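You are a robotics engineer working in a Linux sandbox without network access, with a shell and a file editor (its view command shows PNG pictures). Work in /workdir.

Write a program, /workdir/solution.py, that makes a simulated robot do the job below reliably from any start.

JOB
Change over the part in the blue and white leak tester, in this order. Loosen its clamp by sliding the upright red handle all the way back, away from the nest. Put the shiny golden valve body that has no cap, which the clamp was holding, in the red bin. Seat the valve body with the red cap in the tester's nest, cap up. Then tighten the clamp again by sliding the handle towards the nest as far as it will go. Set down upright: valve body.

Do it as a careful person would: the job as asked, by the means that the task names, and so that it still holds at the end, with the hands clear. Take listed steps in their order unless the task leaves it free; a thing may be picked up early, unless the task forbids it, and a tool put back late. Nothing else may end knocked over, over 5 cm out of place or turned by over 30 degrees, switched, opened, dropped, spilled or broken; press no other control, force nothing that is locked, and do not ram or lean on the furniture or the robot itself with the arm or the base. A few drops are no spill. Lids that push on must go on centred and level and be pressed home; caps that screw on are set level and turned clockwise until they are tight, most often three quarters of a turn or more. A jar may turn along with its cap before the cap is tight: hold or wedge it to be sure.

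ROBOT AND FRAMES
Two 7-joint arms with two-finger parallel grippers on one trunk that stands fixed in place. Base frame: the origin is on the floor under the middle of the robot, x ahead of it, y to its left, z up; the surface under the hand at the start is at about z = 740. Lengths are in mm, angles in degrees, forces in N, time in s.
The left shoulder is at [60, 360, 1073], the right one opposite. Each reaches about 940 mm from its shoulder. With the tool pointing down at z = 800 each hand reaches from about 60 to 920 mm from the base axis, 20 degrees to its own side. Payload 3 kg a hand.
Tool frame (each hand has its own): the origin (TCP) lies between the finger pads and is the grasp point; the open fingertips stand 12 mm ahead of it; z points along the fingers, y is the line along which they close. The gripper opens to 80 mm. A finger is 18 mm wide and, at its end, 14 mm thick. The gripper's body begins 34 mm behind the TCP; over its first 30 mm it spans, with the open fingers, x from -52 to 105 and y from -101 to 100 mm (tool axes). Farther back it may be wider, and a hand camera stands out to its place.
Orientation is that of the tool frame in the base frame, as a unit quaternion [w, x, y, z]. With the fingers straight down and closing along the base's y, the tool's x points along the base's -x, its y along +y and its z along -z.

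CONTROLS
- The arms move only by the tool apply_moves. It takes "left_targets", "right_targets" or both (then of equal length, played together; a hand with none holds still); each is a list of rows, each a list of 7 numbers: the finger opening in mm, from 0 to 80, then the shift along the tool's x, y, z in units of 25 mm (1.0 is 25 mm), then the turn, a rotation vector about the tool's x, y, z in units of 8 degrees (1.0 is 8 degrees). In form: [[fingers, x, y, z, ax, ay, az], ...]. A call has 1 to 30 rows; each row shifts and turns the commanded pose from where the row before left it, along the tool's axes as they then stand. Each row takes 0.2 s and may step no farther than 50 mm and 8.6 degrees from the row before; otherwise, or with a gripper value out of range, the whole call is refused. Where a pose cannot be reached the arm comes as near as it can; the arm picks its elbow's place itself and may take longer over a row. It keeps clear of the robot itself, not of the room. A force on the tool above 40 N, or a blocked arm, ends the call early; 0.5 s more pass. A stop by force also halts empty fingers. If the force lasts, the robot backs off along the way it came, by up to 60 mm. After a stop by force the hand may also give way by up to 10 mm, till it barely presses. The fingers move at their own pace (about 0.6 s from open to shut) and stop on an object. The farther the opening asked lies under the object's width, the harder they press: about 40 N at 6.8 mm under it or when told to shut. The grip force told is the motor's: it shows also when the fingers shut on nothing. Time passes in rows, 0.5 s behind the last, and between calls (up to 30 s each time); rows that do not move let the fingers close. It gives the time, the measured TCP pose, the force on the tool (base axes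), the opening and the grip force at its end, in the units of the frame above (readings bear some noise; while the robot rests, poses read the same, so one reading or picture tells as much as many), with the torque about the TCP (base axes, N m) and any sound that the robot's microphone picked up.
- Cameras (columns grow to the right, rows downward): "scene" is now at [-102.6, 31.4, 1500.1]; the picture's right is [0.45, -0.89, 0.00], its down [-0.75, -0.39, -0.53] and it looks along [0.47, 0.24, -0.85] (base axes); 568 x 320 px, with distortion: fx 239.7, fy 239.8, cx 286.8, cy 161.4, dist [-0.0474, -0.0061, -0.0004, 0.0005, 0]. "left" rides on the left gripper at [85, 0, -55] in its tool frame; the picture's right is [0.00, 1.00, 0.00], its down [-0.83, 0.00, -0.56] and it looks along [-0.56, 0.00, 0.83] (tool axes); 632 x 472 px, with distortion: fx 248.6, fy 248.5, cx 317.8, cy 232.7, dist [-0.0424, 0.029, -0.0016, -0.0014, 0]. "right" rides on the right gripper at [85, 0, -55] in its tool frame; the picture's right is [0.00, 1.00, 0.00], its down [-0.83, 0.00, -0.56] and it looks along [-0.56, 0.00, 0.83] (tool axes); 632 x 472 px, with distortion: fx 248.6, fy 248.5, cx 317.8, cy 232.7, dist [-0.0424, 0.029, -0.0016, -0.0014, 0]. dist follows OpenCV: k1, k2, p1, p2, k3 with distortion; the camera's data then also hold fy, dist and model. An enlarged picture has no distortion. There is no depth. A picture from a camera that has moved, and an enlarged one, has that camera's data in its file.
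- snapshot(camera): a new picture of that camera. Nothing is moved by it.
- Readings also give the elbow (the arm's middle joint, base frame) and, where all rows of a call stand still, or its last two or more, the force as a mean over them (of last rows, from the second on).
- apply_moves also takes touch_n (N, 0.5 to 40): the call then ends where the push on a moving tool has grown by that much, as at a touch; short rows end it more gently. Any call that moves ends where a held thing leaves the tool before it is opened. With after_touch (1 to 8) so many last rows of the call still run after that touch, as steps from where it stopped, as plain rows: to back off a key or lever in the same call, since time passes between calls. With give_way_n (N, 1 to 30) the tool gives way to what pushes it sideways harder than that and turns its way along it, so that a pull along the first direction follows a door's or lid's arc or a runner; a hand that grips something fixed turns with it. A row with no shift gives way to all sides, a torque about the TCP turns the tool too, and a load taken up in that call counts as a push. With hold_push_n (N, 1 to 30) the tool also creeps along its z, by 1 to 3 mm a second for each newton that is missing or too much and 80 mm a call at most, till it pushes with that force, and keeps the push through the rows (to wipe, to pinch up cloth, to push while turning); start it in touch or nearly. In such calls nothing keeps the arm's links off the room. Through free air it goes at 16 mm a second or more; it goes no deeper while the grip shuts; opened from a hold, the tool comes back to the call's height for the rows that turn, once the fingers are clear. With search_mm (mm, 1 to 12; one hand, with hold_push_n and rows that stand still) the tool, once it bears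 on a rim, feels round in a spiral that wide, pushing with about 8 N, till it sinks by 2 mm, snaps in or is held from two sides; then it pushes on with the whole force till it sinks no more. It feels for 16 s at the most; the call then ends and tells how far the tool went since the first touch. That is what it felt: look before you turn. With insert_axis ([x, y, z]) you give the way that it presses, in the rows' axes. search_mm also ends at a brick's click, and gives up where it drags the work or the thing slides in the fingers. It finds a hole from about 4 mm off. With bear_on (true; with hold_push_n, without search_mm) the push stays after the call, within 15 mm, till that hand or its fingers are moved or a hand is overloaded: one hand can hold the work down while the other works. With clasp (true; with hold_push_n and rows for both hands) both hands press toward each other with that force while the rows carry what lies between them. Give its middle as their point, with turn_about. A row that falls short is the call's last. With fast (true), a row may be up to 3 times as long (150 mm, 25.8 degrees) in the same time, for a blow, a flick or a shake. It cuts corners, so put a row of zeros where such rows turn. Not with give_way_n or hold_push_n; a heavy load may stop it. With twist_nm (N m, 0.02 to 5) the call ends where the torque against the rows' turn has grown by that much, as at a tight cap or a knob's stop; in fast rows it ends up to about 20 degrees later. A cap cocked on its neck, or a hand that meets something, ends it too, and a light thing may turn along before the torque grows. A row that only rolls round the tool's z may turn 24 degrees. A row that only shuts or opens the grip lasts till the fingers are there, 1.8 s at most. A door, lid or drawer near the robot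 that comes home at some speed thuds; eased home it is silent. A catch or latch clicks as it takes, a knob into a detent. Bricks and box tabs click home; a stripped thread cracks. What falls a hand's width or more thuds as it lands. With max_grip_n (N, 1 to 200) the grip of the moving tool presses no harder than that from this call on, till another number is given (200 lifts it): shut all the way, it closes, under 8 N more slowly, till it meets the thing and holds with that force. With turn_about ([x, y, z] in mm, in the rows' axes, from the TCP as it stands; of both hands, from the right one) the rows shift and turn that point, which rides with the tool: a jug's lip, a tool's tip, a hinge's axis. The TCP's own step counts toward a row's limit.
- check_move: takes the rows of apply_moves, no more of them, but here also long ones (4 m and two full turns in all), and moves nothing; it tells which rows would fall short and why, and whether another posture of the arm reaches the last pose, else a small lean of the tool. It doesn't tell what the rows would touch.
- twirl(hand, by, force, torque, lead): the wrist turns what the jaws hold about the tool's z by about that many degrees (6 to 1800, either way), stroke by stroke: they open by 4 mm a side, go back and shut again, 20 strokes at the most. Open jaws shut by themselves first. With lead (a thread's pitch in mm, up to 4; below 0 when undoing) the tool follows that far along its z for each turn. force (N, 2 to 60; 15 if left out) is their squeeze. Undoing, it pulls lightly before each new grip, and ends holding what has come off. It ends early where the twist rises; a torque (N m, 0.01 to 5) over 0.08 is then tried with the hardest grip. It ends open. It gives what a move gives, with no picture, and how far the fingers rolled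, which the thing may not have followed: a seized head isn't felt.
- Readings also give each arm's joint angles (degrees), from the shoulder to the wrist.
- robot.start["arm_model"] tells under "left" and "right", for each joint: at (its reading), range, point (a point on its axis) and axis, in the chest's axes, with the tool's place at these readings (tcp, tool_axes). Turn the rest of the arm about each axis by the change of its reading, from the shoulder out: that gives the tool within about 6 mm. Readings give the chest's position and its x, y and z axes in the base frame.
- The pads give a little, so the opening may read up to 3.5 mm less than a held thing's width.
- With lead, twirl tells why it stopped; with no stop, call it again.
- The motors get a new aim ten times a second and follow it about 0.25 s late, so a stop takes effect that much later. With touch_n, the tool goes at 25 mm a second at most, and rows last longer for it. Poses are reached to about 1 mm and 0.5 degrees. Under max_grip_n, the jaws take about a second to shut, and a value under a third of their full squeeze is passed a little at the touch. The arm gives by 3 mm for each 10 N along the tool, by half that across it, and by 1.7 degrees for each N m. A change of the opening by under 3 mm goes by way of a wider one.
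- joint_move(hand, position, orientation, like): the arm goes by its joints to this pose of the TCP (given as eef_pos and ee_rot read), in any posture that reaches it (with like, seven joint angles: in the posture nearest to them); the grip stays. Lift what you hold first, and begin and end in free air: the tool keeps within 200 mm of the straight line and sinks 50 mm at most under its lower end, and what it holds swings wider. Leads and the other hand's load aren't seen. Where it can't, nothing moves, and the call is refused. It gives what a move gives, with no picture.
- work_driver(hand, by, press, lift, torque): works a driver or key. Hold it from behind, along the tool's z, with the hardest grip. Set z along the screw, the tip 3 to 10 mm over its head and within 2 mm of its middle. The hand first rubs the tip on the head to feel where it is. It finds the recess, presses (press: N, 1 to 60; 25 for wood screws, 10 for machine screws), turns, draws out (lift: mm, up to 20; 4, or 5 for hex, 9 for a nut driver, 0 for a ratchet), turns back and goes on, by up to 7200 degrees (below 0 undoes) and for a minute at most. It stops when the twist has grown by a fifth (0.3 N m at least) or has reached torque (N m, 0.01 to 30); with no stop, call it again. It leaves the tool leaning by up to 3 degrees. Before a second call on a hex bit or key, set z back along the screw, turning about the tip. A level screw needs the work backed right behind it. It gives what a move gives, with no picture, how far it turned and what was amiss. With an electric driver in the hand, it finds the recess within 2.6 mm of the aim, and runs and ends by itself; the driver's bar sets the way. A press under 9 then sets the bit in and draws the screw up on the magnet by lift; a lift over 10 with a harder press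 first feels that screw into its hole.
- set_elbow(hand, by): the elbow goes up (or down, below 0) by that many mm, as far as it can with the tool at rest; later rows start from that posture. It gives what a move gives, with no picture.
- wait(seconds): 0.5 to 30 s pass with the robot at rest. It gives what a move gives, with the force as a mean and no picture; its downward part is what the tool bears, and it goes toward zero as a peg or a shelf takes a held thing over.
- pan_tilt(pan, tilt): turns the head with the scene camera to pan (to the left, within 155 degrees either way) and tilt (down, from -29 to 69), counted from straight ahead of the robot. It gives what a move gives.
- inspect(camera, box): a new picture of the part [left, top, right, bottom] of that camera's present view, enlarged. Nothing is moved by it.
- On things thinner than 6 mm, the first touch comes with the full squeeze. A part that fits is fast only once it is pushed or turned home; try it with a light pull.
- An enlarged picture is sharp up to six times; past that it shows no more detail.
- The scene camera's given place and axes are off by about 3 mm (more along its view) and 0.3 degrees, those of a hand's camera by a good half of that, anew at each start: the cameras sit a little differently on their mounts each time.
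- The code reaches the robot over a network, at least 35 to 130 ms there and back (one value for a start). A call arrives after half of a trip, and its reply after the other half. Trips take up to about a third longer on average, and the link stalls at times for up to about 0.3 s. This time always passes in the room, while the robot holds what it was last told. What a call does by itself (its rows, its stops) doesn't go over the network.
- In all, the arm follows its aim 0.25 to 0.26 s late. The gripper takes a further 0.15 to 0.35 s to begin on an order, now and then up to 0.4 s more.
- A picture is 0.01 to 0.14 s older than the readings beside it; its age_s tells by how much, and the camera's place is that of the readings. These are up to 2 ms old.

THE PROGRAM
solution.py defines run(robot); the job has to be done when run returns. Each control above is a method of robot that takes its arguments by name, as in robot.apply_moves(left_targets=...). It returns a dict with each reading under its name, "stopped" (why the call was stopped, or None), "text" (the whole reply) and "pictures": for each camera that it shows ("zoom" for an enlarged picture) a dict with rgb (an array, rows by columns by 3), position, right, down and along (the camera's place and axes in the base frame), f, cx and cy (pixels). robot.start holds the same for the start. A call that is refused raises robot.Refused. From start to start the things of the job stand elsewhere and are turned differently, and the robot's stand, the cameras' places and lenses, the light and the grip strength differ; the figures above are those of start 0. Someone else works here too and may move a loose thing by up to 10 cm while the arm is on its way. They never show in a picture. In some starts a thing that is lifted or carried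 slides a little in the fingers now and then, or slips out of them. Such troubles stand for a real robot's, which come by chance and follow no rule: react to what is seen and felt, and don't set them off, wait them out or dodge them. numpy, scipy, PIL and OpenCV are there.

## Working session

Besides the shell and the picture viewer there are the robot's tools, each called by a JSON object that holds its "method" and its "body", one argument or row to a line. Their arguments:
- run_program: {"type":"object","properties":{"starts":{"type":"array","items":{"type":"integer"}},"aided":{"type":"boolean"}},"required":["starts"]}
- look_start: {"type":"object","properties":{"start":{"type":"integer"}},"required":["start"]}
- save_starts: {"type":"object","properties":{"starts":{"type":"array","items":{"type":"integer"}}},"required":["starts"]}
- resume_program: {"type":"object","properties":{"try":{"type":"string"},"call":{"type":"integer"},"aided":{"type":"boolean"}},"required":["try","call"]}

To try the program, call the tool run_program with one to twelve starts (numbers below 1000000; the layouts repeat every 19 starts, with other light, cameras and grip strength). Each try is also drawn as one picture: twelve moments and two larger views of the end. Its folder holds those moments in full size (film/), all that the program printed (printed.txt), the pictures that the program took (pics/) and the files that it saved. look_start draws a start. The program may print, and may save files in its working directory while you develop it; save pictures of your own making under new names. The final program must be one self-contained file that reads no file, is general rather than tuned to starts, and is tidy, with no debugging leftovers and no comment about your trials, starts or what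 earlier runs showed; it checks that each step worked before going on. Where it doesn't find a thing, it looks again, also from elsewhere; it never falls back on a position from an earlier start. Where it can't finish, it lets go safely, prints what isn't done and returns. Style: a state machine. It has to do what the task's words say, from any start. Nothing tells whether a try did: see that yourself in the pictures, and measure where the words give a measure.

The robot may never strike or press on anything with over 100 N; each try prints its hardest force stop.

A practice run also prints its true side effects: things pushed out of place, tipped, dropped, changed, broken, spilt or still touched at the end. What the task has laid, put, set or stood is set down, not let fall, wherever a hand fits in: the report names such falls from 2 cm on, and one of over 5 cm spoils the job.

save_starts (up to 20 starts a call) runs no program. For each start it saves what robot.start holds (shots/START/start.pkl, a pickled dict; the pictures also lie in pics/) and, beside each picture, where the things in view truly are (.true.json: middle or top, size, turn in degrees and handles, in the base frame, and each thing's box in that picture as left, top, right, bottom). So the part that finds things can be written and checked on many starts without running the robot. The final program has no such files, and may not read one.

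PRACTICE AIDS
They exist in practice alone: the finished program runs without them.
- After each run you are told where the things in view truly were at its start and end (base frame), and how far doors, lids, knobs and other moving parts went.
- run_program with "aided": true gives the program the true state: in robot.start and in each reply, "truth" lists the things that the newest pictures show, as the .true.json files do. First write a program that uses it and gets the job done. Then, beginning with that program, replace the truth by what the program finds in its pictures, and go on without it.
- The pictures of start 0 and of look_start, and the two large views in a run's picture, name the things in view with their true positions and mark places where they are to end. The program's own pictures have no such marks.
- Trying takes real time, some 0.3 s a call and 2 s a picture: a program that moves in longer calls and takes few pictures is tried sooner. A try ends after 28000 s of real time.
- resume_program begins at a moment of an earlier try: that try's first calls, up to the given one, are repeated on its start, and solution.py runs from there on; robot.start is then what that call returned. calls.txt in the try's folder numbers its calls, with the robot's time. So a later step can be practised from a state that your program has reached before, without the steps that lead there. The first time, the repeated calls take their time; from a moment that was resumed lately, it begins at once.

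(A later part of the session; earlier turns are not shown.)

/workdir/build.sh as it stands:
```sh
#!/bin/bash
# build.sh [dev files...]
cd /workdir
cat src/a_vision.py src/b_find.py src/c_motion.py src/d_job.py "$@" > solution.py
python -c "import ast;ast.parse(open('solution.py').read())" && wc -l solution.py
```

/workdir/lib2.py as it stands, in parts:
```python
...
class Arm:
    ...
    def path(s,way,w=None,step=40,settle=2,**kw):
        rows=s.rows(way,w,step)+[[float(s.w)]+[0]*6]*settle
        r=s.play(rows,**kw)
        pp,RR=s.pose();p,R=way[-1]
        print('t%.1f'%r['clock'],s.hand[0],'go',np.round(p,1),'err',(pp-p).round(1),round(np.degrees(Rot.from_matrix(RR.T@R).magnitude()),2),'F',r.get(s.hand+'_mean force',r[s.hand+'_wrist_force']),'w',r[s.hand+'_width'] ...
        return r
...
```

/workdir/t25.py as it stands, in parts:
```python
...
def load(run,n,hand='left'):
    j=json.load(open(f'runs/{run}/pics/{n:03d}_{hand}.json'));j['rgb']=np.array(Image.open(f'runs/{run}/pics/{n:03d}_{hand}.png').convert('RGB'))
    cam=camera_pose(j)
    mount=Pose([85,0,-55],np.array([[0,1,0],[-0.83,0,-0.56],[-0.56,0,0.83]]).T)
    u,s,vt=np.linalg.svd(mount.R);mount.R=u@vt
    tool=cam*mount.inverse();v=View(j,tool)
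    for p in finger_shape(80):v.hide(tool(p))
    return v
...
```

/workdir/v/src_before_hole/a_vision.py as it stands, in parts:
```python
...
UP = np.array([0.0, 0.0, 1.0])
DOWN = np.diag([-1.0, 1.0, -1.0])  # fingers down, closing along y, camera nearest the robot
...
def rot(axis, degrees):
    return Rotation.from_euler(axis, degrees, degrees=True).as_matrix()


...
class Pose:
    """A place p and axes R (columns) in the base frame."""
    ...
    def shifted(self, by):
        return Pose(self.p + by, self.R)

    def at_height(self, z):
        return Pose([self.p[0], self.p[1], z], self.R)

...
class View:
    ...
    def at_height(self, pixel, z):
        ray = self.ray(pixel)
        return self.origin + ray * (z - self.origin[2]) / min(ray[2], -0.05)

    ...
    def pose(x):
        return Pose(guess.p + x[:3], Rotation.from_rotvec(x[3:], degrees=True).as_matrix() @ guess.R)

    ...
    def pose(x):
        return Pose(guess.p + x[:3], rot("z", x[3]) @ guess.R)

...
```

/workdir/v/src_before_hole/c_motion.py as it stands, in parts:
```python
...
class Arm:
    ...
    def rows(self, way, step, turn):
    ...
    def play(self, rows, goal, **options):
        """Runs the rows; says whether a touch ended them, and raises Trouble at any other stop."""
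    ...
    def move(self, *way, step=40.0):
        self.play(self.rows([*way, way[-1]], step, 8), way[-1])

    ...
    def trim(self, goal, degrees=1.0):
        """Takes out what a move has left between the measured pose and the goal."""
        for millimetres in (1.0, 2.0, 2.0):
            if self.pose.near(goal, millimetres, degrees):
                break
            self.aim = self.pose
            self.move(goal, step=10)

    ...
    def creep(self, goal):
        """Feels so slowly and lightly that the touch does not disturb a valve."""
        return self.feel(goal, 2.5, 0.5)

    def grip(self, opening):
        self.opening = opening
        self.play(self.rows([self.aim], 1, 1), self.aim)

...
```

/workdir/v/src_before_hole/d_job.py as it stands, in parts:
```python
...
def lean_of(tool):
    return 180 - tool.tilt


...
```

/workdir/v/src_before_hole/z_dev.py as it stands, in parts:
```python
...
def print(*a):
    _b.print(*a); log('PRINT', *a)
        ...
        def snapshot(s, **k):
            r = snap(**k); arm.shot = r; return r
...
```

View /workdir/runs/041_start59/film.png

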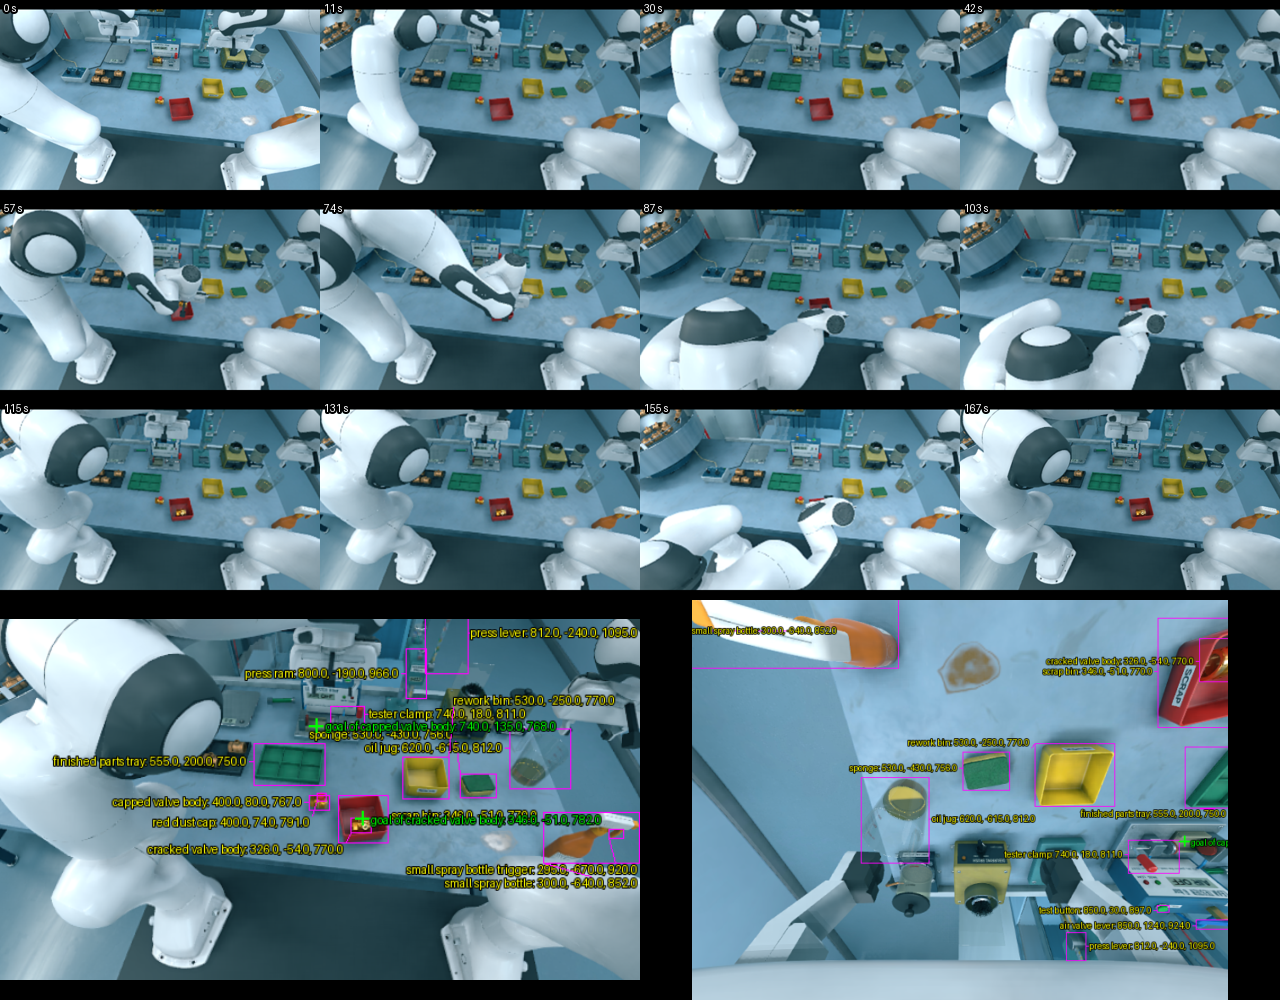

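```bash
cd /workdir && cp solution.py v/cand2.py && cut -c1-170 runs/041_start59/calls.txt | head -130; ls runs/041_start59/pics | head -100; cat src/z_dev.py; cat src/x_resume.py; cat res.py
```

```text
1 2.8 s apply_moves
2 5.4 s apply_moves
3 5.5 s snapshot
4 7.0 s apply_moves
5 7.1 s snapshot
6 8.6 s apply_moves
7 8.7 s snapshot
8 11.2 s apply_moves
9 11.3 s snapshot
10 14.2 s apply_moves
11 16.2 s apply_moves
12 17.6 s apply_moves
13 23.4 s apply_moves
14 25.5 s apply_moves
15 27.1 s apply_moves
16 28.3 s apply_moves
17 30.4 s apply_moves
18 30.6 s snapshot
19 32.8 s apply_moves
20 32.8 s snapshot
21 34.9 s apply_moves
22 35.0 s snapshot
23 35.8 s check_move
24 38.8 s apply_moves
25 38.9 s snapshot
26 40.0 s apply_moves
27 42.0 s apply_moves
28 43.0 s apply_moves
29 44.2 s apply_moves
30 44.3 s snapshot
31 45.9 s apply_moves
32 46.0 s snapshot
33 50.9 s apply_moves
34 51.0 s snapshot
35 53.1 s apply_moves
36 53.3 s snapshot
37 56.8 s apply_moves
38 60.0 s apply_moves
39 61.0 s apply_moves
40 62.0 s apply_moves
41 63.0 s apply_moves
42 64.6 s apply_moves
43 67.3 s apply_moves
44 68.3 s apply_moves
45 69.8 s apply_moves
46 72.0 s apply_moves
47 74.2 s apply_moves
48 74.3 s snapshot
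49 76.3 s apply_moves
50 76.4 s snapshot
51 79.4 s apply_moves
52 79.5 s snapshot
53 81.0 s apply_moves
54 81.1 s snapshot
55 81.4 s check_move
56 87.0 s apply_moves
57 87.0 s snapshot
58 89.3 s apply_moves
59 92.0 s apply_moves
60 92.1 s snapshot
61 94.2 s apply_moves
62 94.3 s snapshot
63 97.3 s apply_moves
64 97.4 s snapshot
65 98.9 s apply_moves
66 99.0 s snapshot
67 99.3 s check_move
68 103.1 s apply_moves
69 103.2 s snapshot
70 105.5 s apply_moves
71 108.5 s apply_moves
72 108.6 s snapshot
73 110.6 s apply_moves
74 110.7 s snapshot
75 113.7 s apply_moves
76 113.8 s snapshot
77 115.2 s apply_moves
78 115.3 s snapshot
79 115.7 s check_move
80 120.3 s apply_moves
81 120.4 s snapshot
82 122.6 s apply_moves
83 125.4 s apply_moves
84 125.5 s snapshot
85 127.5 s apply_moves
86 127.6 s snapshot
87 130.7 s apply_moves
88 130.8 s snapshot
89 132.2 s apply_moves
90 132.3 s snapshot
91 132.6 s check_move
92 136.8 s apply_moves
93 136.9 s snapshot
94 139.2 s apply_moves
95 141.8 s apply_moves
96 141.9 s snapshot
97 143.9 s apply_moves
98 144.0 s snapshot
99 147.0 s apply_moves
100 147.1 s snapshot
101 148.5 s apply_moves
102 148.6 s snapshot
103 148.9 s check_move
104 152.8 s apply_moves
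105 152.9 s snapshot
106 155.1 s apply_moves
107 158.1 s apply_moves
108 158.2 s snapshot
109 160.2 s apply_moves
110 160.4 s snapshot
111 163.3 s apply_moves
112 163.4 s snapshot
113 164.9 s apply_moves
114 165.0 s snapshot
115 165.3 s check_move
116 166.5 s apply_moves
000_left.json
000_left.png
000_right.json
000_right.png
000_scene.json
000_scene.png
004_left.json
004_left.png
006_left.json
006_left.png
008_left.json
008_left.png
011_left.json
011_left.png
023_left.json
023_left.png
025_left.json
025_left.png
027_left.json
027_left.png
031_left.json
031_left.png
037_left.json
037_left.png
039_left.json
039_left.png
042_left.json
042_left.png
044_left.json
044_left.png
060_left.json
060_left.png
062_left.json
062_left.png
065_left.json
065_left.png
067_left.json
067_left.png
071_left.json
071_left.png
075_left.json
075_left.png
077_left.json
077_left.png
080_left.json
080_left.png
082_left.json
082_left.png
086_left.json
086_left.png
089_left.json
089_left.png
092_left.json
092_left.png
094_left.json
094_left.png
097_left.json
097_left.png
100_left.json
100_left.png
104_left.json
104_left.png
106_left.json
106_left.png
109_left.json
109_left.png
111_left.json
111_left.png
114_left.json
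114_left.png
118_left.json
118_left.png
120_left.json
120_left.png
123_left.json
123_left.png
125_left.json
125_left.png
128_left.json
128_left.png
132_left.json
132_left.png
134_left.json
134_left.png
137_left.json
137_left.png
139_left.json
139_left.png


# ---- development logging
import pickle as _pickle, builtins as _b, time as _time
_log = open('log.txt', 'w'); _shots = []; _clock = [0.0]; _state = ['']
def _f(v):
    if isinstance(v, Pose):
        return '(%s yaw %.1f tilt %.1f)' % (np.round(v.p, 1), heading(v.R[:, 0]), v.tilt)
    if isinstance(v, (tuple, list)): return '[' + ', '.join(map(_f, v)) + ']'
    if isinstance(v, (float, np.floating)): return '%.2f' % v
    return str(v)
def log(*a): _b.print('%6.1f' % _clock[0], *map(_f, a), file=_log, flush=True)
def print(*a):
    _b.print(*a); log('PRINT', *a)
def _wrap(owner, name, after):
    f = getattr(owner, name) if owner else globals()[name]
    def g(*a, **k):
        r = f(*a, **k); after(r, *a, **k); return r
    setattr(owner, name, g) if owner else globals().__setitem__(name, g)
def _read(r, arm, reply):
    _clock[0] = reply['clock']; arm.last = reply
_wrap(Arm, 'read', _read)
_wrap(Arm, 'play', lambda r, arm, rows, goal, **k: log('   ', arm.hand[0], len(rows), 'to', np.round(goal.p, 1), 'yaw %.0f lean %.0f' % (yaw_of(goal), lean_of(goal)), 'err', np.round(arm.pose.p - goal.p, 1), 'w', arm.width, 'F', arm.last[arm.hand + '_wrist_force'], 'TOUCH' if r else '', arm.last.get('sound', '')))
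_n_looks = [0]
def _looked(v, arm):
    _n_looks[0] += 1; log("    look", _n_looks[0], np.round(np.median(arm.mount_errors, 0), 1) if arm.mount_errors else None)
_wrap(Arm, "look", _looked)
_wrap(None, 'fit_valve', lambda r, views, shape, c: log('    fit_valve', len(views), 'capped' if shape is CAPPED_VALVE else 'bare', r))
_wrap(None, 'fit_tester', lambda r, *a: log('    tester', r))
_wrap(None, 'find_bin', lambda r, *a: log('    bin', r))
_fp = fit_pose
def fit_pose(views, shape, guess, leeway, *a):
    r = _fp(views, shape, guess, leeway, *a)
    if (shape is BARE_VALVE or shape is CAPPED_VALVE) and leeway[0] < 10: log('    valve fit', r, 'moved', np.round(r[0].p - guess.p, 1))
    return r
_wrap(Changeover, 'choose_grasp', lambda r, c: log('    chose', r, c.arm.hand, *( (c.grasp.opening, 'pick yaw %.0f lean %.0f' % (yaw_of(c.valve * c.grasp.pose), lean_of(c.valve * c.grasp.pose)), 'target', c.target, 'put yaw %.0f lean %.0f' % (yaw_of(c.target * c.grasp.pose), lean_of(c.target * c.grasp.pose))) if r else ())))
def _staged(name):
    f = getattr(Changeover, name)
    def g(self):
        _state[0] = name; log(name.upper(), 'valve', self.valve); t = _time.process_time()
        try: return f(self)
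        finally: log('    cpu %.1f' % (_time.process_time() - t))
    setattr(Changeover, name, g)
for _n in 'survey loosen find plan take carry set_down put_back tighten'.split(): _staged(_n)

_look0 = Arm.look
def _look(arm):
    snap = arm.robot.snapshot
    class R:
        def __getattr__(s, n): return getattr(rob, n)
        def snapshot(s, **k):
            r = snap(**k); arm.shot = r; return r
    rob = arm.robot; arm.robot = R()
    try: v = _look0(arm)
    finally: arm.robot = rob
    return v
Arm.look = _look
def _truth(c):
    name = 'cracked valve body' if c.shape is BARE_VALVE else 'capped valve body'
    t = [t for t in c.arm.shot.get('truth', []) if t['name'] == name]
    return t[0] if t else None
_lal = Changeover.measure_load
def _measure_load(c, **k):
    before = c.held; v = _lal(c, **k); t = _truth(c)
    log('    LOAD', 'SLID' if angle(c.held.R[:,2], before.R[:,2]) > 0.15 else 'same', v.tool * c.held, 'true', t and (t['centre'], t['yaw'], t['tilt']))
    return v
Changeover.measure_load = _measure_load
_ex = Changeover.examine
def _examine(c, place):
    v = _ex(c, place); t = _truth(c)
    log('    EXAMINED', v, 'true', t and (t['centre'], t['yaw'], t['tilt']))
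    return v
Changeover.examine = _examine


# ---- development: go on from a moment after the clamp was opened
def _survey(c):
    t = {t['name']: t for t in c.robot.start.get('truth', [])}
    c.tester = Pose(NEST, np.eye(3)); c.slide = 0.0; c.arm = c.left
    c.measure_tester(); c.map_bench(); c.done |= set(STEPS[:2]); c.shape = CAPPED_VALVE
    return State.FIND
Changeover.survey = _survey
_init1 = Arm.__init__
def _ainit(arm, robot, hand):
    if 'arm_model' not in robot.start: robot.start['arm_model'] = {h: {'point': [[60, y, 0]]} for h, y in (('left', 360), ('right', -360))}
    if hand not in robot.start.get('pictures', {}): robot.start.setdefault('pictures', {}).update(robot.snapshot(camera=hand)['pictures'])
    _init1(arm, robot, hand)
Arm.__init__ = _ainit
NEST=[740,135,768]
```

```bash
cd /workdir && ./build.sh src/z_dev.py
```

```text
1194 solution.py
```

{"method": "run_program", "body": {
  "starts": [59],
  "aided": true
}}

```text
start 59: the program ran to its end; ended at 162 s after 105 calls; force stops 0; side effects: none; picture: runs/042_start59/film.png
truly, at the start (base frame, mm): tester clamp middle [740.0, 45.0, 811.0], slid to 27.0 (shut 0.0, open 35.0); cracked valve body middle [740.0, 135.0, 795.0], turned -90.0 degrees; scrap bin middle [346.0, -51.0, 770.0], turned 13.0 degrees; capped valve body middle [400.0, 80.0, 767.0], turned -90.0 degrees; leak tester nest top [740.0, 135.0, 768.0], turned -90.0 degrees; press lever middle [812.0, -240.0, 1095.0], turned to -0.0 degrees (shut 0.0, open 100.0); press ram middle [800.0, -190.0, 966.0], slid to 0.0 (shut 0.0, open 42.0); rework bin middle [530.0, -250.0, 770.0], turned -88.0 degrees; brass valve blank middle [595.0, 400.0, 771.0], turned -88.0 degrees; marking punch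 middle [800.0, -190.0, 867.0], slid to -0.0 (shut 0.0, open 5.0); finished parts tray middle [555.0, 200.0, 750.0], turned -90.0 degrees; brass valve blank middle [525.0, 470.0, 771.0], turned -96.0 degrees; sponge middle [530.0, -430.0, 756.0]; blank tray middle [560.0, 470.0, 750.0], turned -90.0 degrees; air valve lever middle [850.0, 124.0, 924.0], turned to 0.0 degrees (shut 0.0, open 90.0); bench scale tare button middle [739.0, 425.0, 759.0], slid to -0.0 (shut 0.0, open 2.0)
truly, at the end (base frame, mm): tester clamp middle [740.0, 50.0, 811.0], slid to 32.5 (shut 0.0, open 35.0); cracked valve body middle [381.0, -55.0, 766.0], turned -97.0 degrees; scrap bin middle [348.0, -51.0, 770.0], turned 13.0 degrees; capped valve body middle [740.0, 138.0, 795.0], turned -90.0 degrees; leak tester nest top [740.0, 135.0, 768.0], turned -90.0 degrees; red dust cap middle [740.0, 132.0, 819.0], turned -90.0 degrees; air valve lever middle [850.0, 124.0, 924.0], turned to 0.0 degrees (shut 0.0, open 90.0); test button middle [850.0, 30.0, 897.0], slid to -0.0 (shut 0.0, open 4.0); finished parts tray middle [555.0, 200.0, 750.0], turned -90.0 degrees; small spray bottle trigger middle [295.0, -670.0, 920.0], turned to -0.0 degrees (shut 0.0, open 20.0); press ram middle [800.0, -190.0, 966.0], slid to 0.0 (shut 0.0, open 42.0); marking punch middle [800.0, -190.0, 867.0], slid to -0.0 (shut 0.0, open 5.0); small spray bottle middle [300.0, -640.0, 852.0], turned 80.0 degrees; thread plug gauge middle [890.0, 300.0, 753.0], turned -82.0 degrees; brass valve blank middle [595.0, 400.0, 771.0], turned -88.0 degrees; press lever middle [812.0, -240.0, 1095.0], turned to -0.0 degrees (shut 0.0, open 100.0)
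truly, parts that move: tester clamp slides from 0 (shut) to 35 (open) mm: 27 at the start, -0 to 32.5 on the way, 32.5 at the end; press lever turns from 0 (shut) to 100 (open) degrees: -0 at the start, -0 to -0 on the way, -0 at the end; press ram slides from 0 (shut) to 42 (open) mm: 0 at the start, 0 to 0 on the way, 0 at the end; marking punch slides from 0 (shut) to 5 (open) mm: -0 at the start, -0 to -0 on the way, -0 at the end; air valve lever turns from 0 (shut) to 90 (open) degrees: 0 at the start, 0 to 0 on the way, 0 at the end; bench scale tare button slides from 0 (shut) to 2 (open) mm: -0 at the start, -0 to -0 on the way, -0 at the end; small spray bottle trigger turns from 0 (shut) to 20 (open) degrees: -0 at the start, -0 to -0 on the way, -0 at the end; test button slides from 0 (shut) to 4 (open) mm: -0 at the start, -0 to -0 on the way, -0 at the end
The old valve body lies in the red bin, where the hand has no room to stand it upright.
Not done: put the old valve body in the red bin
```

```bash
cd /workdir && sed -n '/^ *[0-9.]* PLAN/,$p' runs/042_start59/log.txt | cut -c1-200 | head -90
```

```text
  34.4 PLAN valve ([741.3 134.5 786.3] yaw -90.8 tilt 1.1)
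  34.4     chose True left 30.70 pick yaw -1 lean 0 target ([345.1 -52.1 764.8] yaw -89.8 tilt 0.0) put yaw 0 lean 0
  34.4     cpu 0.1
  34.4 TAKE valve ([741.3 134.5 786.3] yaw -90.8 tilt 0.0)
  37.9     l 6 to [741.3 128.5 847.8] yaw -1 lean 0 err [-1.2  2.5 -0.8] w 30.50 F [0.70, -0.30, -0.70]  
  37.9     look 8 [-2.2  0.1  1.7]
  37.9     valve fit [([740.7 134.7 788.3] yaw -89.9 tilt 0.1), 0.89] moved [-0.6  0.2  2. ]
  39.0     l 2 to [740.7 128.7 849.8] yaw 0 lean 0 err [-0.  -0.2  0.8] w 30.50 F [-0.50, -0.20, -0.30]  
  41.2     l 8 to [740.7 128.7 821.3] yaw 0 lean 0 err [ 1.6 -2.6  1. ] w 30.50 F [-0.50, -1.40, 1.20]  
  42.3     l 2 to [740.7 128.7 822.8] yaw 0 lean 0 err [ 0.4  0.4 -0.4] w 30.50 F [-0.30, -0.50, -0.30]  
  43.5     l 1 to [740.7 128.7 822.8] yaw 0 lean 0 err [ 0.4  0.3 -0.3] w 17.60 F [0.90, 1.10, 0.10]  
  43.5     look 9 [-2.2  0.1  1.7]
  43.5     valve fit [([739.9 134.7 789.8] yaw -92.1 tilt 2.4), 0.99] moved [-0.6  0.   1.5]
  43.5     valve fit [([740.  134.8 789.3] yaw -91.5 tilt 0.0), 0.94] moved [-0.5  0.2  1. ]
  43.5     LOAD same ([740.  134.8 789.3] yaw -91.5 tilt 0.0) true [[740.00, 135.00, 795.00], -90.00, 0]
  43.5     cpu 0.2
  43.5 CARRY valve ([740.7 134.7 788.3] yaw -89.9 tilt 0.0)
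  45.3     l 5 to [740.7 128.7 876.2] yaw 0 lean 0 err [ 0.6  0.2 -0.8] w 17.60 F [0.40, 0.30, -3.10]  
  45.3     look 10 [-2.2  0.1  1.7]
  45.3     valve fit [([740.5 134.1 842. ] yaw -92.0 tilt 3.4), 0.89] moved [ 0.3 -0.4 -0. ]
  45.3     valve fit [([740.8 134.4 841.5] yaw -91.3 tilt 0.1), 0.87] moved [ 0.3  0.3 -0.5]
  45.3     LOAD same ([740.8 134.4 841.5] yaw -91.3 tilt 0.0) true [[740.00, 135.00, 848.00], -90.00, 0]
  50.3     l 21 to [346.1 -57.9 876.1] yaw 2 lean 0 err [-0.1 -1.1  0.7] w 17.60 F [-0.20, -0.40, -2.80]  
  50.3     look 11 [-2.2  0.1  1.7]
  50.3     valve fit [([344.4 -52.9 843.4] yaw -88.7 tilt 0.6), 0.94] moved [-0.8 -0.1  0.6]
  50.3     valve fit [([344.4 -52.9 843.3] yaw -88.9 tilt 0.3), 0.94] moved [ 0.  -0.  -0.1]
  50.3     LOAD same ([344.4 -52.9 843.3] yaw -88.9 tilt 0.3) true [[345.00, -53.00, 849.00], -88.00, 0]
  50.3     bin None
  52.5     l 7 to [286.1 -57.9 986.1] yaw 2 lean 0 err [ 0.2 -1.9  2.3] w 17.60 F [-0.50, -0.70, -2.90]  
  52.5     look 12 [-2.2  0.1  1.7]
  52.5     valve fit [([285.7 -54.3 954.8] yaw -90.3 tilt 1.1), 0.80] moved [ 0.6 -0.3 -0.4]
  52.5     valve fit [([285.8 -54.1 954.6] yaw -89.6 tilt 0.4), 0.76] moved [ 0.1  0.2 -0.2]
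  52.5     LOAD same ([285.7 -54.1 954.6] yaw -89.6 tilt 0.4) true [[285.00, -54.00, 961.00], -88.00, 0]
  52.5     bin ([347.5 -51.3 740. ] yaw 13.4 tilt 0.0)
  52.5     cpu 0.4
  52.5 SET_DOWN valve ([740.7 134.7 788.3] yaw -89.9 tilt 0.0)
  56.1     l 14 to [345.7 -57.8 876.7] yaw 2 lean 0 err [ 1.   1.1 -2.4] w 17.20 F [0.30, 0.10, -3.10]  
  57.1     l 2 to [345.7 -57.8 876.7] yaw 2 lean 0 err [-0.1 -0.3  0.6] w 17.20 F [0.00, -0.30, -2.90]  
  60.4     l 13 to [345.7 -57.8 813.5] yaw 2 lean 0 err [-0.5 -0.2  0.3] w 17.20 F [1.20, 1.00, -2.40]  
  61.9     l 5 to [345.7 -57.8 803.5] yaw 2 lean 0 err [-0.3 -0.9  0.5] w 17.20 F [-0.10, 0.80, -2.60]  
  63.8     l 60 to [345.7 -57.8 773.5] yaw 2 lean 0 err [-1.1 -0.8 28.1] w 17.20 F [0.20, -0.10, -3.00] TOUCH 
  65.0     l 57 to [345.7 -57.8 773.5] yaw 2 lean 0 err [-1.  -0.8 28.1] w 17.20 F [1.00, 0.40, -3.30] TOUCH 
  65.0     cpu 0.0
  65.0 CARRY valve ([740.7 134.7 788.3] yaw -89.9 tilt 0.0)
  67.0     l 7 to [344.7 -58.6 876.7] yaw 2 lean 0 err [ 0.2  0.  -0.6] w 17.20 F [-0.40, 0.30, -2.60]  
  67.0     look 13 [-2.2  0.1  1.7]
  67.0     valve fit [([343.8 -52.8 839.8] yaw -93.7 tilt 0.7), 0.96] moved [-0.5  0.3 -2.5]
  67.0     valve fit [([343.8 -52.9 839.8] yaw -93.8 tilt 0.0), 0.96] moved [-0.1 -0.1  0. ]
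  67.0     LOAD same ([343.8 -52.9 839.8] yaw -93.8 tilt 0.0) true [[344.00, -53.00, 846.00], -93.00, 1]
  68.2     l 2 to [345.7 -57.8 876.7] yaw 2 lean 0 err [ 0.1  0.4 -0.5] w 17.20 F [-0.50, -0.50, -3.00]  
  68.2     look 14 [-2.2  0.1  1.7]
  68.2     valve fit [([344.8 -51.4 839.8] yaw -93.7 tilt 0.8), 0.95] moved [ 0.1  0.1 -0. ]
  68.2     valve fit [([344.7 -51.5 839.9] yaw -94.0 tilt 0.0), 0.97] moved [-0.1 -0.1  0.1]
  68.2     LOAD same ([344.7 -51.5 839.9] yaw -94.0 tilt 0.0) true [[345.00, -51.00, 846.00], -93.00, 1]
  68.2     bin None
  70.4     l 7 to [285.7 -57.8 986.7] yaw 2 lean 0 err [-0.7  0.8  0.7] w 17.20 F [0.90, 0.30, -2.50]  
  70.4     look 15 [-2.2  0.1  1.7]
  70.4     valve fit [([285.3 -51.2 950.4] yaw -100.0 tilt 0.4), 0.71] moved [ 1.1  0.1 -1. ]
  70.4     valve fit [([285.9 -50.9 949.9] yaw -98.3 tilt 0.0), 0.68] moved [ 0.7  0.3 -0.5]
  70.4     LOAD same ([285.9 -50.9 949.9] yaw -98.3 tilt 0.0) true [[285.00, -51.00, 957.00], -101.00, 2]
  70.4     bin ([347.6 -51.3 740. ] yaw 13.3 tilt 0.0)
  70.4     cpu 0.4
  70.4 SET_DOWN valve ([740.7 134.7 788.3] yaw -89.9 tilt 0.0)
  74.1     l 14 to [345.5 -58.4 880.7] yaw 11 lean 0 err [ 0.3  0.  -1.2] w 17.20 F [0.80, 0.30, -2.10]  
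  77.2     l 13 to [345.5 -58.4 817.5] yaw 11 lean 0 err [ 0.4 -0.1 -2.1] w 17.20 F [-0.30, -0.20, -2.50]  
  78.2     l 2 to [345.5 -58.4 817.5] yaw 11 lean 0 err [-0.7  1.   0. ] w 17.20 F [-1.40, 0.00, -2.50]  
  79.8     l 5 to [345.5 -58.4 807.5] yaw 11 lean 0 err [-0.5  0.4  0.9] w 17.20 F [-0.80, 0.70, -2.70]  
  83.4     l 60 to [345.5 -58.4 777.5] yaw 11 lean 0 err [-0.1  0.3 24.5] w 17.20 F [0.60, -0.40, -2.40] TOUCH 
  84.9     l 50 to [345.5 -58.4 777.5] yaw 11 lean 0 err [-0.2  0.5 24.6] w 17.20 F [-0.60, 0.40, -2.00] TOUCH 
  86.0     l 1 to [345.3 -57.9 802.1] yaw 11 lean 1 err [ 0.2 -0.2  0.1] w 31.10 F [0.40, 0.70, -0.10]  
  88.2     l 8 to [345.6 -58.  920. ] yaw 11 lean 1 err [-0.8  0.1  0. ] w 31.10 F [-1.00, -0.50, -0.50]  
  88.2     cpu 0.0
  88.2 FIND valve ([344.8 -51.7 764.4] yaw -89.6 tilt 0.2)
  90.8     l 6 to [264.8 -51.7 930. ] yaw -0 lean 0 err [-0.9  0.6  0.5] w 80.00 F [0.40, -0.90, -0.40]  
  90.8     look 16 [-2.2  0.1  1.8]
  92.9     l 7 to [394.8 -51.7 930. ] yaw -0 lean 0 err [0.5 0.6 0.2] w 80.00 F [0.40, -0.20, -0.20]  
  92.9     look 17 [-2.2  0.1  1.7]
  92.9     bin ([348.5 -51.6 740. ] yaw 13.6 tilt 0.0)
  92.9     fit_valve 2 capped [([375.1 -55.3 765.9] yaw -97.3 tilt 116.4), 0.80]
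  92.9     fit_valve 2 bare [([374.9 -55.4 766.1] yaw -97.3 tilt 91.4), 0.93]
  92.9     EXAMINED ([374.9 -55.4 766.1] yaw -97.3 tilt 91.4) true [[381.00, -55.00, 766.00], -97.00, 87]
  92.9     cpu 0.7
  92.9 PLAN valve ([374.9 -55.4 766.1] yaw -97.3 tilt 91.4)
  96.1     l 9 to [ 520.   60. 1080.] yaw -0 lean 10 err [-0.7 -1.6  2.3] w 80.00 F [0.10, 0.20, 0.70]  
  96.1     look 18 [-2.2  0.1  1.7]
  97.7     l 4 to [ 520.   60. 1080.] yaw -0 lean 10 err [-0.7 -1.6  2.3] w 80.00 F [0.20, -0.20, 0.10]  
  97.7     look 19 [-2.2  0.1  1.6]
  97.7     bin ([347.4 -51.6 740. ] yaw 13.4 tilt 0.0)
  97.7     chose False left
  97.7 PRINT The old valve body lies in the red bin, where the hand has no room to stand it upright.
```

```bash
cd /workdir && cat exp_basin.py; cat src/y_drop.py; cut -c1-100 runs/042_start59/calls.txt | sed -n 20,60p; python - <<'E'
import pickle
s=pickle.load(open('shots/0/start.pkl','rb')) if __import__('os').path.exists('shots/0/start.pkl') else None
print(s['arm_model']['left'] if s else None)
E
```

```text
def tv(robot):
    s = robot.snapshot(camera='left')
    t = [t for t in s.get('truth', []) if 'cracked' in t['name']]
    return t[0] if t else None
def run(robot):
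    robot.start['arm_model'] = {h: {'point': [[60, y, 0]]} for h, y in (('left', 360), ('right', -360))}
    robot.start.setdefault('pictures', {}).update(robot.snapshot(camera='left')['pictures'])
    robot.start.update({k: v for k, v in robot.wait(seconds=0.5).items() if k != 'pictures'})
    arm = Arm(robot, 'left'); arm.opening = 0
    base = Pose([524, -42, 803.8], DOWN)
    for roll in ROLLS:
        R = rot('y', roll) @ DOWN
        tool = Pose(base.p, R)
        arm.move(tool.shifted(12 * UP), step=10); arm.aim = arm.pose; arm.move(tool.shifted(8 * UP), step=10)
        arm.feel(tool.shifted(-12 * UP), 4, 3)
        lean = np.degrees(np.arcsin(-arm.pose.R[:2, 2]))
        RELEASE(arm)
        robot.wait(seconds=1.5)
        t = tv(robot)
        print('roll %.1f' % roll, 'tool lean', np.round(lean, 1), np.round(arm.pose.p, 1), 'after', t['centre'], t['tilt'])
        if t['tilt'] > 8: return
        base = Pose([t['centre'][0], t['centre'][1] - 6, 800.5], DOWN)
        arm.aim = arm.pose; arm.move(base.shifted(3 * UP)); arm.aim = arm.pose; arm.move(base)
        lean0 = np.degrees(np.arcsin(-arm.pose.R[:2, 2]))
        arm.grip(0)
        print('    regrasp lean', np.round(lean0, 1), 'tilt', tv(robot)['tilt'])
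        arm.move(arm.aim.shifted(10 * UP), step=10)
def RELEASE(arm):
    arm.grip(31.0)
ROLLS = [0, -1, 1, -1.5, -2, -2.5, 1.5, -3, 2, 2.5, 3, -3.5, 3.5]


# ---- development: one injected drop
_inj = {}
_init0 = Changeover.__init__
def _init(c, robot):
    _init0(c, robot)
    rng = np.random.default_rng(int(abs(robot.start['pictures']['left']['position'][0] * 1000 + robot.start['right_eef_pos'][1] * 77)))
    _inj.update(c=c, bare=WHICH == 'bare' or WHICH == 'any' and rng.random() < 0.5, row=int(rng.integers(*ROWS)), done=False)
Changeover.__init__ = _init
_play0 = Arm.play
def _play(arm, rows, goal, **k):
    c = _inj['c']
    if not _inj['done'] and c.held is not None and arm.opening == 0 and (c.shape is BARE_VALVE) == _inj['bare'] and _state[0] in ('carry', 'set_down'):
        if _inj['row'] < len(rows):
            _inj['done'] = True; n = _inj['row']
            r = arm.robot.apply_moves(**{arm.hand + '_targets': rows[:n] + [[45.0] + rows[n][1:], [45.0, 0, 0, 0, 0, 0, 0]]})
            r = arm.robot.apply_moves(**{arm.hand + '_targets': [[0.0, 0, 0, 0, 0, 0, 0]]})
            arm.read(r); arm.aim = arm.pose
            print('INJECTED DROP', 'bare' if _inj['bare'] else 'capped', np.round(arm.pose.p))
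            raise Trouble('the held thing left the tool')
        _inj['row'] -= len(rows)
    return _play0(arm, rows, goal, **k)
Arm.play = _play
20 32.3 s snapshot
21 34.4 s apply_moves
22 34.5 s snapshot
23 35.1 s check_move
24 37.9 s apply_moves
25 38.0 s snapshot
26 39.0 s apply_moves
27 41.2 s apply_moves
28 42.3 s apply_moves
29 43.5 s apply_moves
30 43.6 s snapshot
31 45.3 s apply_moves
32 45.4 s snapshot
33 50.3 s apply_moves
34 50.4 s snapshot
35 52.5 s apply_moves
36 52.6 s snapshot
37 56.1 s apply_moves
38 57.1 s apply_moves
39 60.4 s apply_moves
40 61.9 s apply_moves
41 63.8 s apply_moves
42 65.0 s apply_moves
43 67.0 s apply_moves
44 67.1 s snapshot
45 68.2 s apply_moves
46 68.3 s snapshot
47 70.4 s apply_moves
48 70.5 s snapshot
49 74.1 s apply_moves
50 77.2 s apply_moves
51 78.2 s apply_moves
52 79.8 s apply_moves
53 83.4 s apply_moves
54 84.9 s apply_moves
55 86.0 s apply_moves
56 88.2 s apply_moves
57 90.8 s apply_moves
58 90.9 s snapshot
59 92.9 s apply_moves
60 93.1 s snapshot
{'at': [8.19, -9.81, 5.59, 137.15, 1.2, 52.62, 12.95], 'range': [[-164.0, 164.0], [-99.0, 99.0], [-164.0, 164.0], [6.0, 174.0], [-164.0, 164.0], [-33.0, 179.0], [-209.0, 119.0]], 'point': [[60.0, 360.0, 0.0], [60.0, 360.0, 0.0], [6.7, 367.7, 311.4], [85.6, 348.2, 325.4], [431.4, 266.8, 157.8], [431.4, 266.8, 157.8], [517.2, 247.1, 50.8]], 'axis': [[0.0, 0.0, -1.0], [0.1424, 0.9898, 0.0], [0.1687, -0.0243, -0.9854], [0.2367, 0.9715, 0.0166], [-0.7744, 0.1783, 0.607], [0.2244, 0.9745, 0.0], [-0.0001, 0.0, 1.0]], 'slides': [False, False, False, False, False, False, False], 'tcp': [517.2, 247.1, -49.2], 'tool_axes': [[-1.0, 0.0002, -0.0001], [0.0002, 1.0, 0.0], [0.0001, 0.0, -1.0]]}
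```

```bash
cd /workdir && cat > exp_guard.py <<'E'

def tv(robot):
    s = robot.snapshot(camera='left')
    t = [t for t in s.get('truth', []) if 'cracked' in t['name']]
    return (t[0]['centre'], t[0]['yaw'], t[0]['tilt']) if t else None
def run(robot):
    robot.start['arm_model'] = {h: {'point': [[60, y, 0]]} for h, y in (('left', 360), ('right', -360))}
    robot.start.setdefault('pictures', {}).update(robot.snapshot(camera='left')['pictures'])
    robot.start.update({k: v for k, v in robot.wait(seconds=0.5).items() if k != 'pictures'})
    arm = Arm(robot, 'left'); arm.opening = 0
    base = Pose(arm.pose.at_height(798.5).p, DOWN)
    for roll in ROLLS:
        arm.move(base.shifted(8 * UP), step=10); arm.trim(base.shifted(8 * UP), 0.35)
        arm.creep(base.shifted(-12 * UP))
        print('DOWN', np.round(arm.pose.p, 1), tv(robot))
        here = Pose(arm.pose.p + 0.5 * UP, DOWN)
        across = Pose(here.p, rot('z', SPIN) @ DOWN)
        arm.opening = 22.0
        arm.play(arm.rows([across], 40, 23), across)
        print('  spun', np.round(arm.pose.p - here.p, 1), arm.width, 'tool tilt %.1f' % lean_of(arm.pose), tv(robot))
        arm.trim(across, 0.35)
        arm.grip(0)
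        print('  squared', np.round(arm.pose.p - here.p, 1), arm.width, 'tool tilt %.1f' % lean_of(arm.pose), tv(robot))
        arm.grip(30.0); robot.wait(seconds=1.5)
        t = tv(robot)
        print('  released', t)
        if t[2] > 4:
            arm.grip(0); arm.move(across.shifted(3 * UP)); arm.trim(across.shifted(3 * UP), 0.35); arm.creep(across.shifted(-10 * UP))
            print('  again', np.round(arm.pose.p - here.p, 1), arm.width, 'tool tilt %.1f' % lean_of(arm.pose), tv(robot))
            arm.grip(30.0); robot.wait(seconds=1.5)
            t = tv(robot)
            print('  released', t)
            if t[2] > 4: return
        stem = np.array([*t[0][:2], 798.5]) + rot('z', t[1]) @ [6, 0, 0]
        pick = Pose(stem + UP * (1 + 0.15 * abs(roll)), rot('z', t[1] + 90) @ rot('y', -roll) @ DOWN)
        arm.move(pick.shifted(25 * UP), step=10); arm.move(pick, step=10); arm.trim(pick)
        arm.grip(0)
        arm.move(arm.aim.shifted(10 * UP), step=10)
        print('roll', roll)
SPIN = -90
ROLLS = [3, -3, 5, -5, 8, -8, 0]
E
cat src/a_vision.py src/b_find.py src/c_motion.py src/d_job.py exp_guard.py > solution.py
```

```text
(no output)
```

{"method": "resume_program", "body": {
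  "try": "042_start59",
  "call": 39,
  "aided": true
}}

```text
start 59: the program ran to its end; ended at 214 s after 124 calls; force stops 0; side effects: none; picture: runs/043_start59/film.png
truly, at the start (base frame, mm): tester clamp middle [740.0, 45.0, 811.0], slid to 27.0 (shut 0.0, open 35.0); cracked valve body middle [740.0, 135.0, 795.0], turned -90.0 degrees; scrap bin middle [346.0, -51.0, 770.0], turned 13.0 degrees; capped valve body middle [400.0, 80.0, 767.0], turned -90.0 degrees; leak tester nest top [740.0, 135.0, 768.0], turned -90.0 degrees; press lever middle [812.0, -240.0, 1095.0], turned to -0.0 degrees (shut 0.0, open 100.0); press ram middle [800.0, -190.0, 966.0], slid to 0.0 (shut 0.0, open 42.0); rework bin middle [530.0, -250.0, 770.0], turned -88.0 degrees; brass valve blank middle [595.0, 400.0, 771.0], turned -88.0 degrees; marking punch middle [800.0, -190.0, 867.0], slid to -0.0 (shut 0.0, open 5.0); finished parts tray middle [555.0, 200.0, 750.0], turned -90.0 degrees; brass valve blank middle [525.0, 470.0, 771.0], turned -96.0 degrees; sponge middle [530.0, -430.0, 756.0]; blank tray middle [560.0, 470.0, 750.0], turned -90.0 degrees; air valve lever middle [850.0, 124.0, 924.0], turned to 0.0 degrees (shut 0.0, open 90.0); bench scale tare button middle [739.0, 425.0, 759.0], slid to -0.0 (shut 0.0, open 2.0)
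truly, at the end (base frame, mm): tester clamp middle [740.0, 18.0, 811.0], slid to -0.0 (shut 0.0, open 35.0); cracked valve body middle [396.0, -82.0, 765.0], turned -110.0 degrees; scrap bin middle [360.0, -63.0, 770.0], turned 11.0 degrees; capped valve body middle [400.0, 80.0, 767.0], turned -90.0 degrees; leak tester nest top [740.0, 135.0, 768.0], turned -90.0 degrees; rework bin middle [530.0, -250.0, 770.0], turned -88.0 degrees; small spray bottle trigger middle [295.0, -670.0, 920.0], turned to -0.0 degrees (shut 0.0, open 20.0); finished parts tray middle [555.0, 200.0, 750.0], turned -90.0 degrees; small spray bottle middle [300.0, -640.0, 852.0], turned 80.0 degrees; sponge middle [530.0, -430.0, 756.0]; oil jug middle [620.0, -615.0, 812.0], turned 10.0 degrees
truly, parts that move: tester clamp slides from 0 (shut) to 35 (open) mm: 27 at the start, -0 to 27 on the way, -0 at the end; press lever turns from 0 (shut) to 100 (open) degrees: -0 at the start, -0 to -0 on the way, -0 at the end; press ram slides from 0 (shut) to 42 (open) mm: 0 at the start, 0 to 0 on the way, 0 at the end; marking punch slides from 0 (shut) to 5 (open) mm: -0 at the start, -0 to -0 on the way, -0 at the end; air valve lever turns from 0 (shut) to 90 (open) degrees: 0 at the start, 0 to 0 on the way, 0 at the end; bench scale tare button slides from 0 (shut) to 2 (open) mm: -0 at the start, -0 to -0 on the way, -0 at the end; small spray bottle trigger turns from 0 (shut) to 20 (open) degrees: -0 at the start, -0 to -0 on the way, -0 at the end; test button slides from 0 (shut) to 4 (open) mm: -0 at the start, -0 to -0 on the way, -0 at the end
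DOWN [344.3 -58.2 801.9] ([343.0, -52.0, 771.0], -95.0, 1)
  spun [ 0.3 -0.5 -0.5] 22.5 tool tilt 0.5 ([344.0, -52.0, 771.0], -105.0, 0)
  squared [ 0.2 -0.4 -0.4] 17.4 tool tilt 0.3 ([345.0, -53.0, 771.0], -105.0, 2)
  released ([348.0, -53.0, 772.0], -105.0, 9)
  again [-0.4 -0.5 -0.5] 17.6 tool tilt 0.1 ([345.0, -52.0, 771.0], -104.0, 2)
  released ([344.0, -52.0, 771.0], -104.0, 0)
roll 3
DOWN [345.6 -58.4 800.6] ([344.0, -53.0, 772.0], -90.0, 3)
  spun [ 0.6  0.3 -0.7] 21.7 tool tilt 0.2 ([347.0, -45.0, 772.0], -128.0, 5)
  squared [ 0.8  0.4 -0.5] 16.6 tool tilt 0.2 ([349.0, -45.0, 771.0], -125.0, 1)
  released ([349.0, -45.0, 771.0], -125.0, 0)
roll -3
DOWN [345.1 -58.9 803.8] ([346.0, -53.0, 772.0], -92.0, 2)
  spun [ 1.2  0.  -0.7] 22.7 tool tilt 0.3 ([349.0, -54.0, 771.0], -113.0, 0)
  squared [0.1 0.6 0.8] 17.2 tool tilt 0.3 ([348.0, -54.0, 771.0], -114.0, 1)
  released ([349.0, -54.0, 771.0], -114.0, 0)
roll 5
DOWN [344.9 -58.7 800. ] ([342.0, -53.0, 772.0], -90.0, 5)
  spun [ 0.  -0.3 -0.4] 21.4 tool tilt 0.3 ([345.0, -42.0, 771.0], -146.0, 4)
  squared [ 0.2  0.  -0.4] 0.1 tool tilt 0.1 ([351.0, -35.0, 771.0], -138.0, 0)
  released ([351.0, -35.0, 771.0], -138.0, 0)
roll -5
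DOWN [344.8 -57.3 800.4] ([347.0, -52.0, 772.0], -90.0, 5)
  spun [ 0.6 -0.9  0.2] 21.8 tool tilt 0.5 ([349.0, -59.0, 771.0], -111.0, 0)
  squared [0.  0.  0.5] 17.4 tool tilt 0.3 ([348.0, -59.0, 771.0], -111.0, 1)
  released ([347.0, -59.0, 772.0], -111.0, 4)
roll 8
DOWN [345.5 -58.2 786.5] ([384.0, -70.0, 765.0], -108.0, 91)
  spun [-0.2 -0.3 -0.6] 22.0 tool tilt 0.1 ([392.0, -82.0, 765.0], -109.0, 93)
  squared [0.2 0.4 0.5] 0.0 tool tilt 0.4 ([392.0, -82.0, 765.0], -109.0, 93)
  released ([396.0, -82.0, 765.0], -110.0, 93)
  again [-0.1 -0.6 -9.1] 0.1 tool tilt 0.1 ([396.0, -82.0, 765.0], -110.0, 93)
  released ([396.0, -82.0, 765.0], -110.0, 93)
```

```bash
cd /workdir && cat > exp_dyn.py <<'E'

def tv(robot):
    s = robot.snapshot(camera='left')
    t = [t for t in s.get('truth', []) if 'cracked' in t['name']]
    return (s['clock'], t[0]['centre'], t[0]['yaw'], t[0]['tilt']) if t else None
def run(robot):
    robot.start['arm_model'] = {h: {'point': [[60, y, 0]]} for h, y in (('left', 360), ('right', -360))}
    robot.start.setdefault('pictures', {}).update(robot.snapshot(camera='left')['pictures'])
    robot.start.update({k: v for k, v in robot.wait(seconds=0.5).items() if k != 'pictures'})
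    arm = Arm(robot, 'left'); arm.opening = 0
    base = Pose(arm.pose.at_height(798.5).p, rot('y', ROLL) @ DOWN)
    arm.move(base.shifted(8 * UP), step=10); arm.trim(base.shifted(8 * UP), 0.35)
    arm.creep(base.shifted(-12 * UP))
    print('DOWN', np.round(arm.pose.p, 1), tv(robot))
    arm.grip(30.0)
    for k in range(16):
        print(tv(robot))
        if k > 5: __import__('time').sleep(0.15)
ROLL = 4
E
cat src/a_vision.py src/b_find.py src/c_motion.py src/d_job.py exp_dyn.py > solution.py
```

```text
(no output)
```

{"method": "resume_program", "body": {
  "try": "042_start59",
  "call": 39,
  "aided": true
}}

```text
start 59: the program crashed; ended at 68 s after 7 calls; force stops 0; side effects: cracked body is still touched; picture: runs/044_start59/film.png
truly, at the start (base frame, mm): tester clamp middle [740.0, 45.0, 811.0], slid to 27.0 (shut 0.0, open 35.0); cracked valve body middle [740.0, 135.0, 795.0], turned -90.0 degrees; scrap bin middle [346.0, -51.0, 770.0], turned 13.0 degrees; capped valve body middle [400.0, 80.0, 767.0], turned -90.0 degrees; leak tester nest top [740.0, 135.0, 768.0], turned -90.0 degrees; press lever middle [812.0, -240.0, 1095.0], turned to -0.0 degrees (shut 0.0, open 100.0); press ram middle [800.0, -190.0, 966.0], slid to 0.0 (shut 0.0, open 42.0); rework bin middle [530.0, -250.0, 770.0], turned -88.0 degrees; brass valve blank middle [595.0, 400.0, 771.0], turned -88.0 degrees; marking punch middle [800.0, -190.0, 867.0], slid to -0.0 (shut 0.0, open 5.0); finished parts tray middle [555.0, 200.0, 750.0], turned -90.0 degrees; brass valve blank middle [525.0, 470.0, 771.0], turned -96.0 degrees; sponge middle [530.0, -430.0, 756.0]; blank tray middle [560.0, 470.0, 750.0], turned -90.0 degrees;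 air valve lever middle [850.0, 124.0, 924.0], turned to 0.0 degrees (shut 0.0, open 90.0); bench scale tare button middle [739.0, 425.0, 759.0], slid to -0.0 (shut 0.0, open 2.0)
truly, at the end (base frame, mm): tester clamp middle [740.0, 18.0, 811.0], slid to -0.0 (shut 0.0, open 35.0); cracked valve body middle [341.0, -53.0, 772.0], turned -95.0 degrees; scrap bin middle [346.0, -51.0, 770.0], turned 13.0 degrees; capped valve body middle [400.0, 80.0, 767.0], turned -90.0 degrees; leak tester nest top [740.0, 135.0, 768.0], turned -90.0 degrees; red dust cap middle [400.0, 74.0, 791.0], turned -90.0 degrees; rework bin middle [530.0, -250.0, 770.0], turned -88.0 degrees; small spray bottle trigger middle [295.0, -670.0, 920.0], turned to -0.0 degrees (shut 0.0, open 20.0); finished parts tray middle [555.0, 200.0, 750.0], turned -90.0 degrees; small spray bottle middle [300.0, -640.0, 852.0], turned 80.0 degrees; sponge middle [530.0, -430.0, 756.0]; oil jug middle [620.0, -615.0, 812.0], turned 10.0 degrees
truly, parts that move: tester clamp slides from 0 (shut) to 35 (open) mm: 27 at the start, -0 to 27 on the way, -0 at the end; press lever turns from 0 (shut) to 100 (open) degrees: -0 at the start, -0 to -0 on the way, -0 at the end; press ram slides from 0 (shut) to 42 (open) mm: 0 at the start, 0 to 0 on the way, 0 at the end; marking punch slides from 0 (shut) to 5 (open) mm: -0 at the start, -0 to -0 on the way, -0 at the end; air valve lever turns from 0 (shut) to 90 (open) degrees: 0 at the start, 0 to 0 on the way, 0 at the end; bench scale tare button slides from 0 (shut) to 2 (open) mm: -0 at the start, -0 to -0 on the way, -0 at the end; small spray bottle trigger turns from 0 (shut) to 20 (open) degrees: -0 at the start, -0 to -0 on the way, -0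 at the end
Traceback (most recent call last):
  File "solution.py", line 1135, in run
    print('DOWN', np.round(arm.pose.p, 1), tv(robot))
                                           ~~^^^^^^^
  File "solution.py", line 1126, in tv
    return (s['clock'], t[0]['centre'], t[0]['yaw'], t[0]['tilt']) if t else None
            ~^^^^^^^^^
KeyError: 'clock'
```

```bash
cd /workdir && sed -i "s/return (s\['clock'\], t\[0\]/return (t[0]/" exp_dyn.py && cat src/a_vision.py src/b_find.py src/c_motion.py src/d_job.py exp_dyn.py > solution.py
```

```text
(no output)
```

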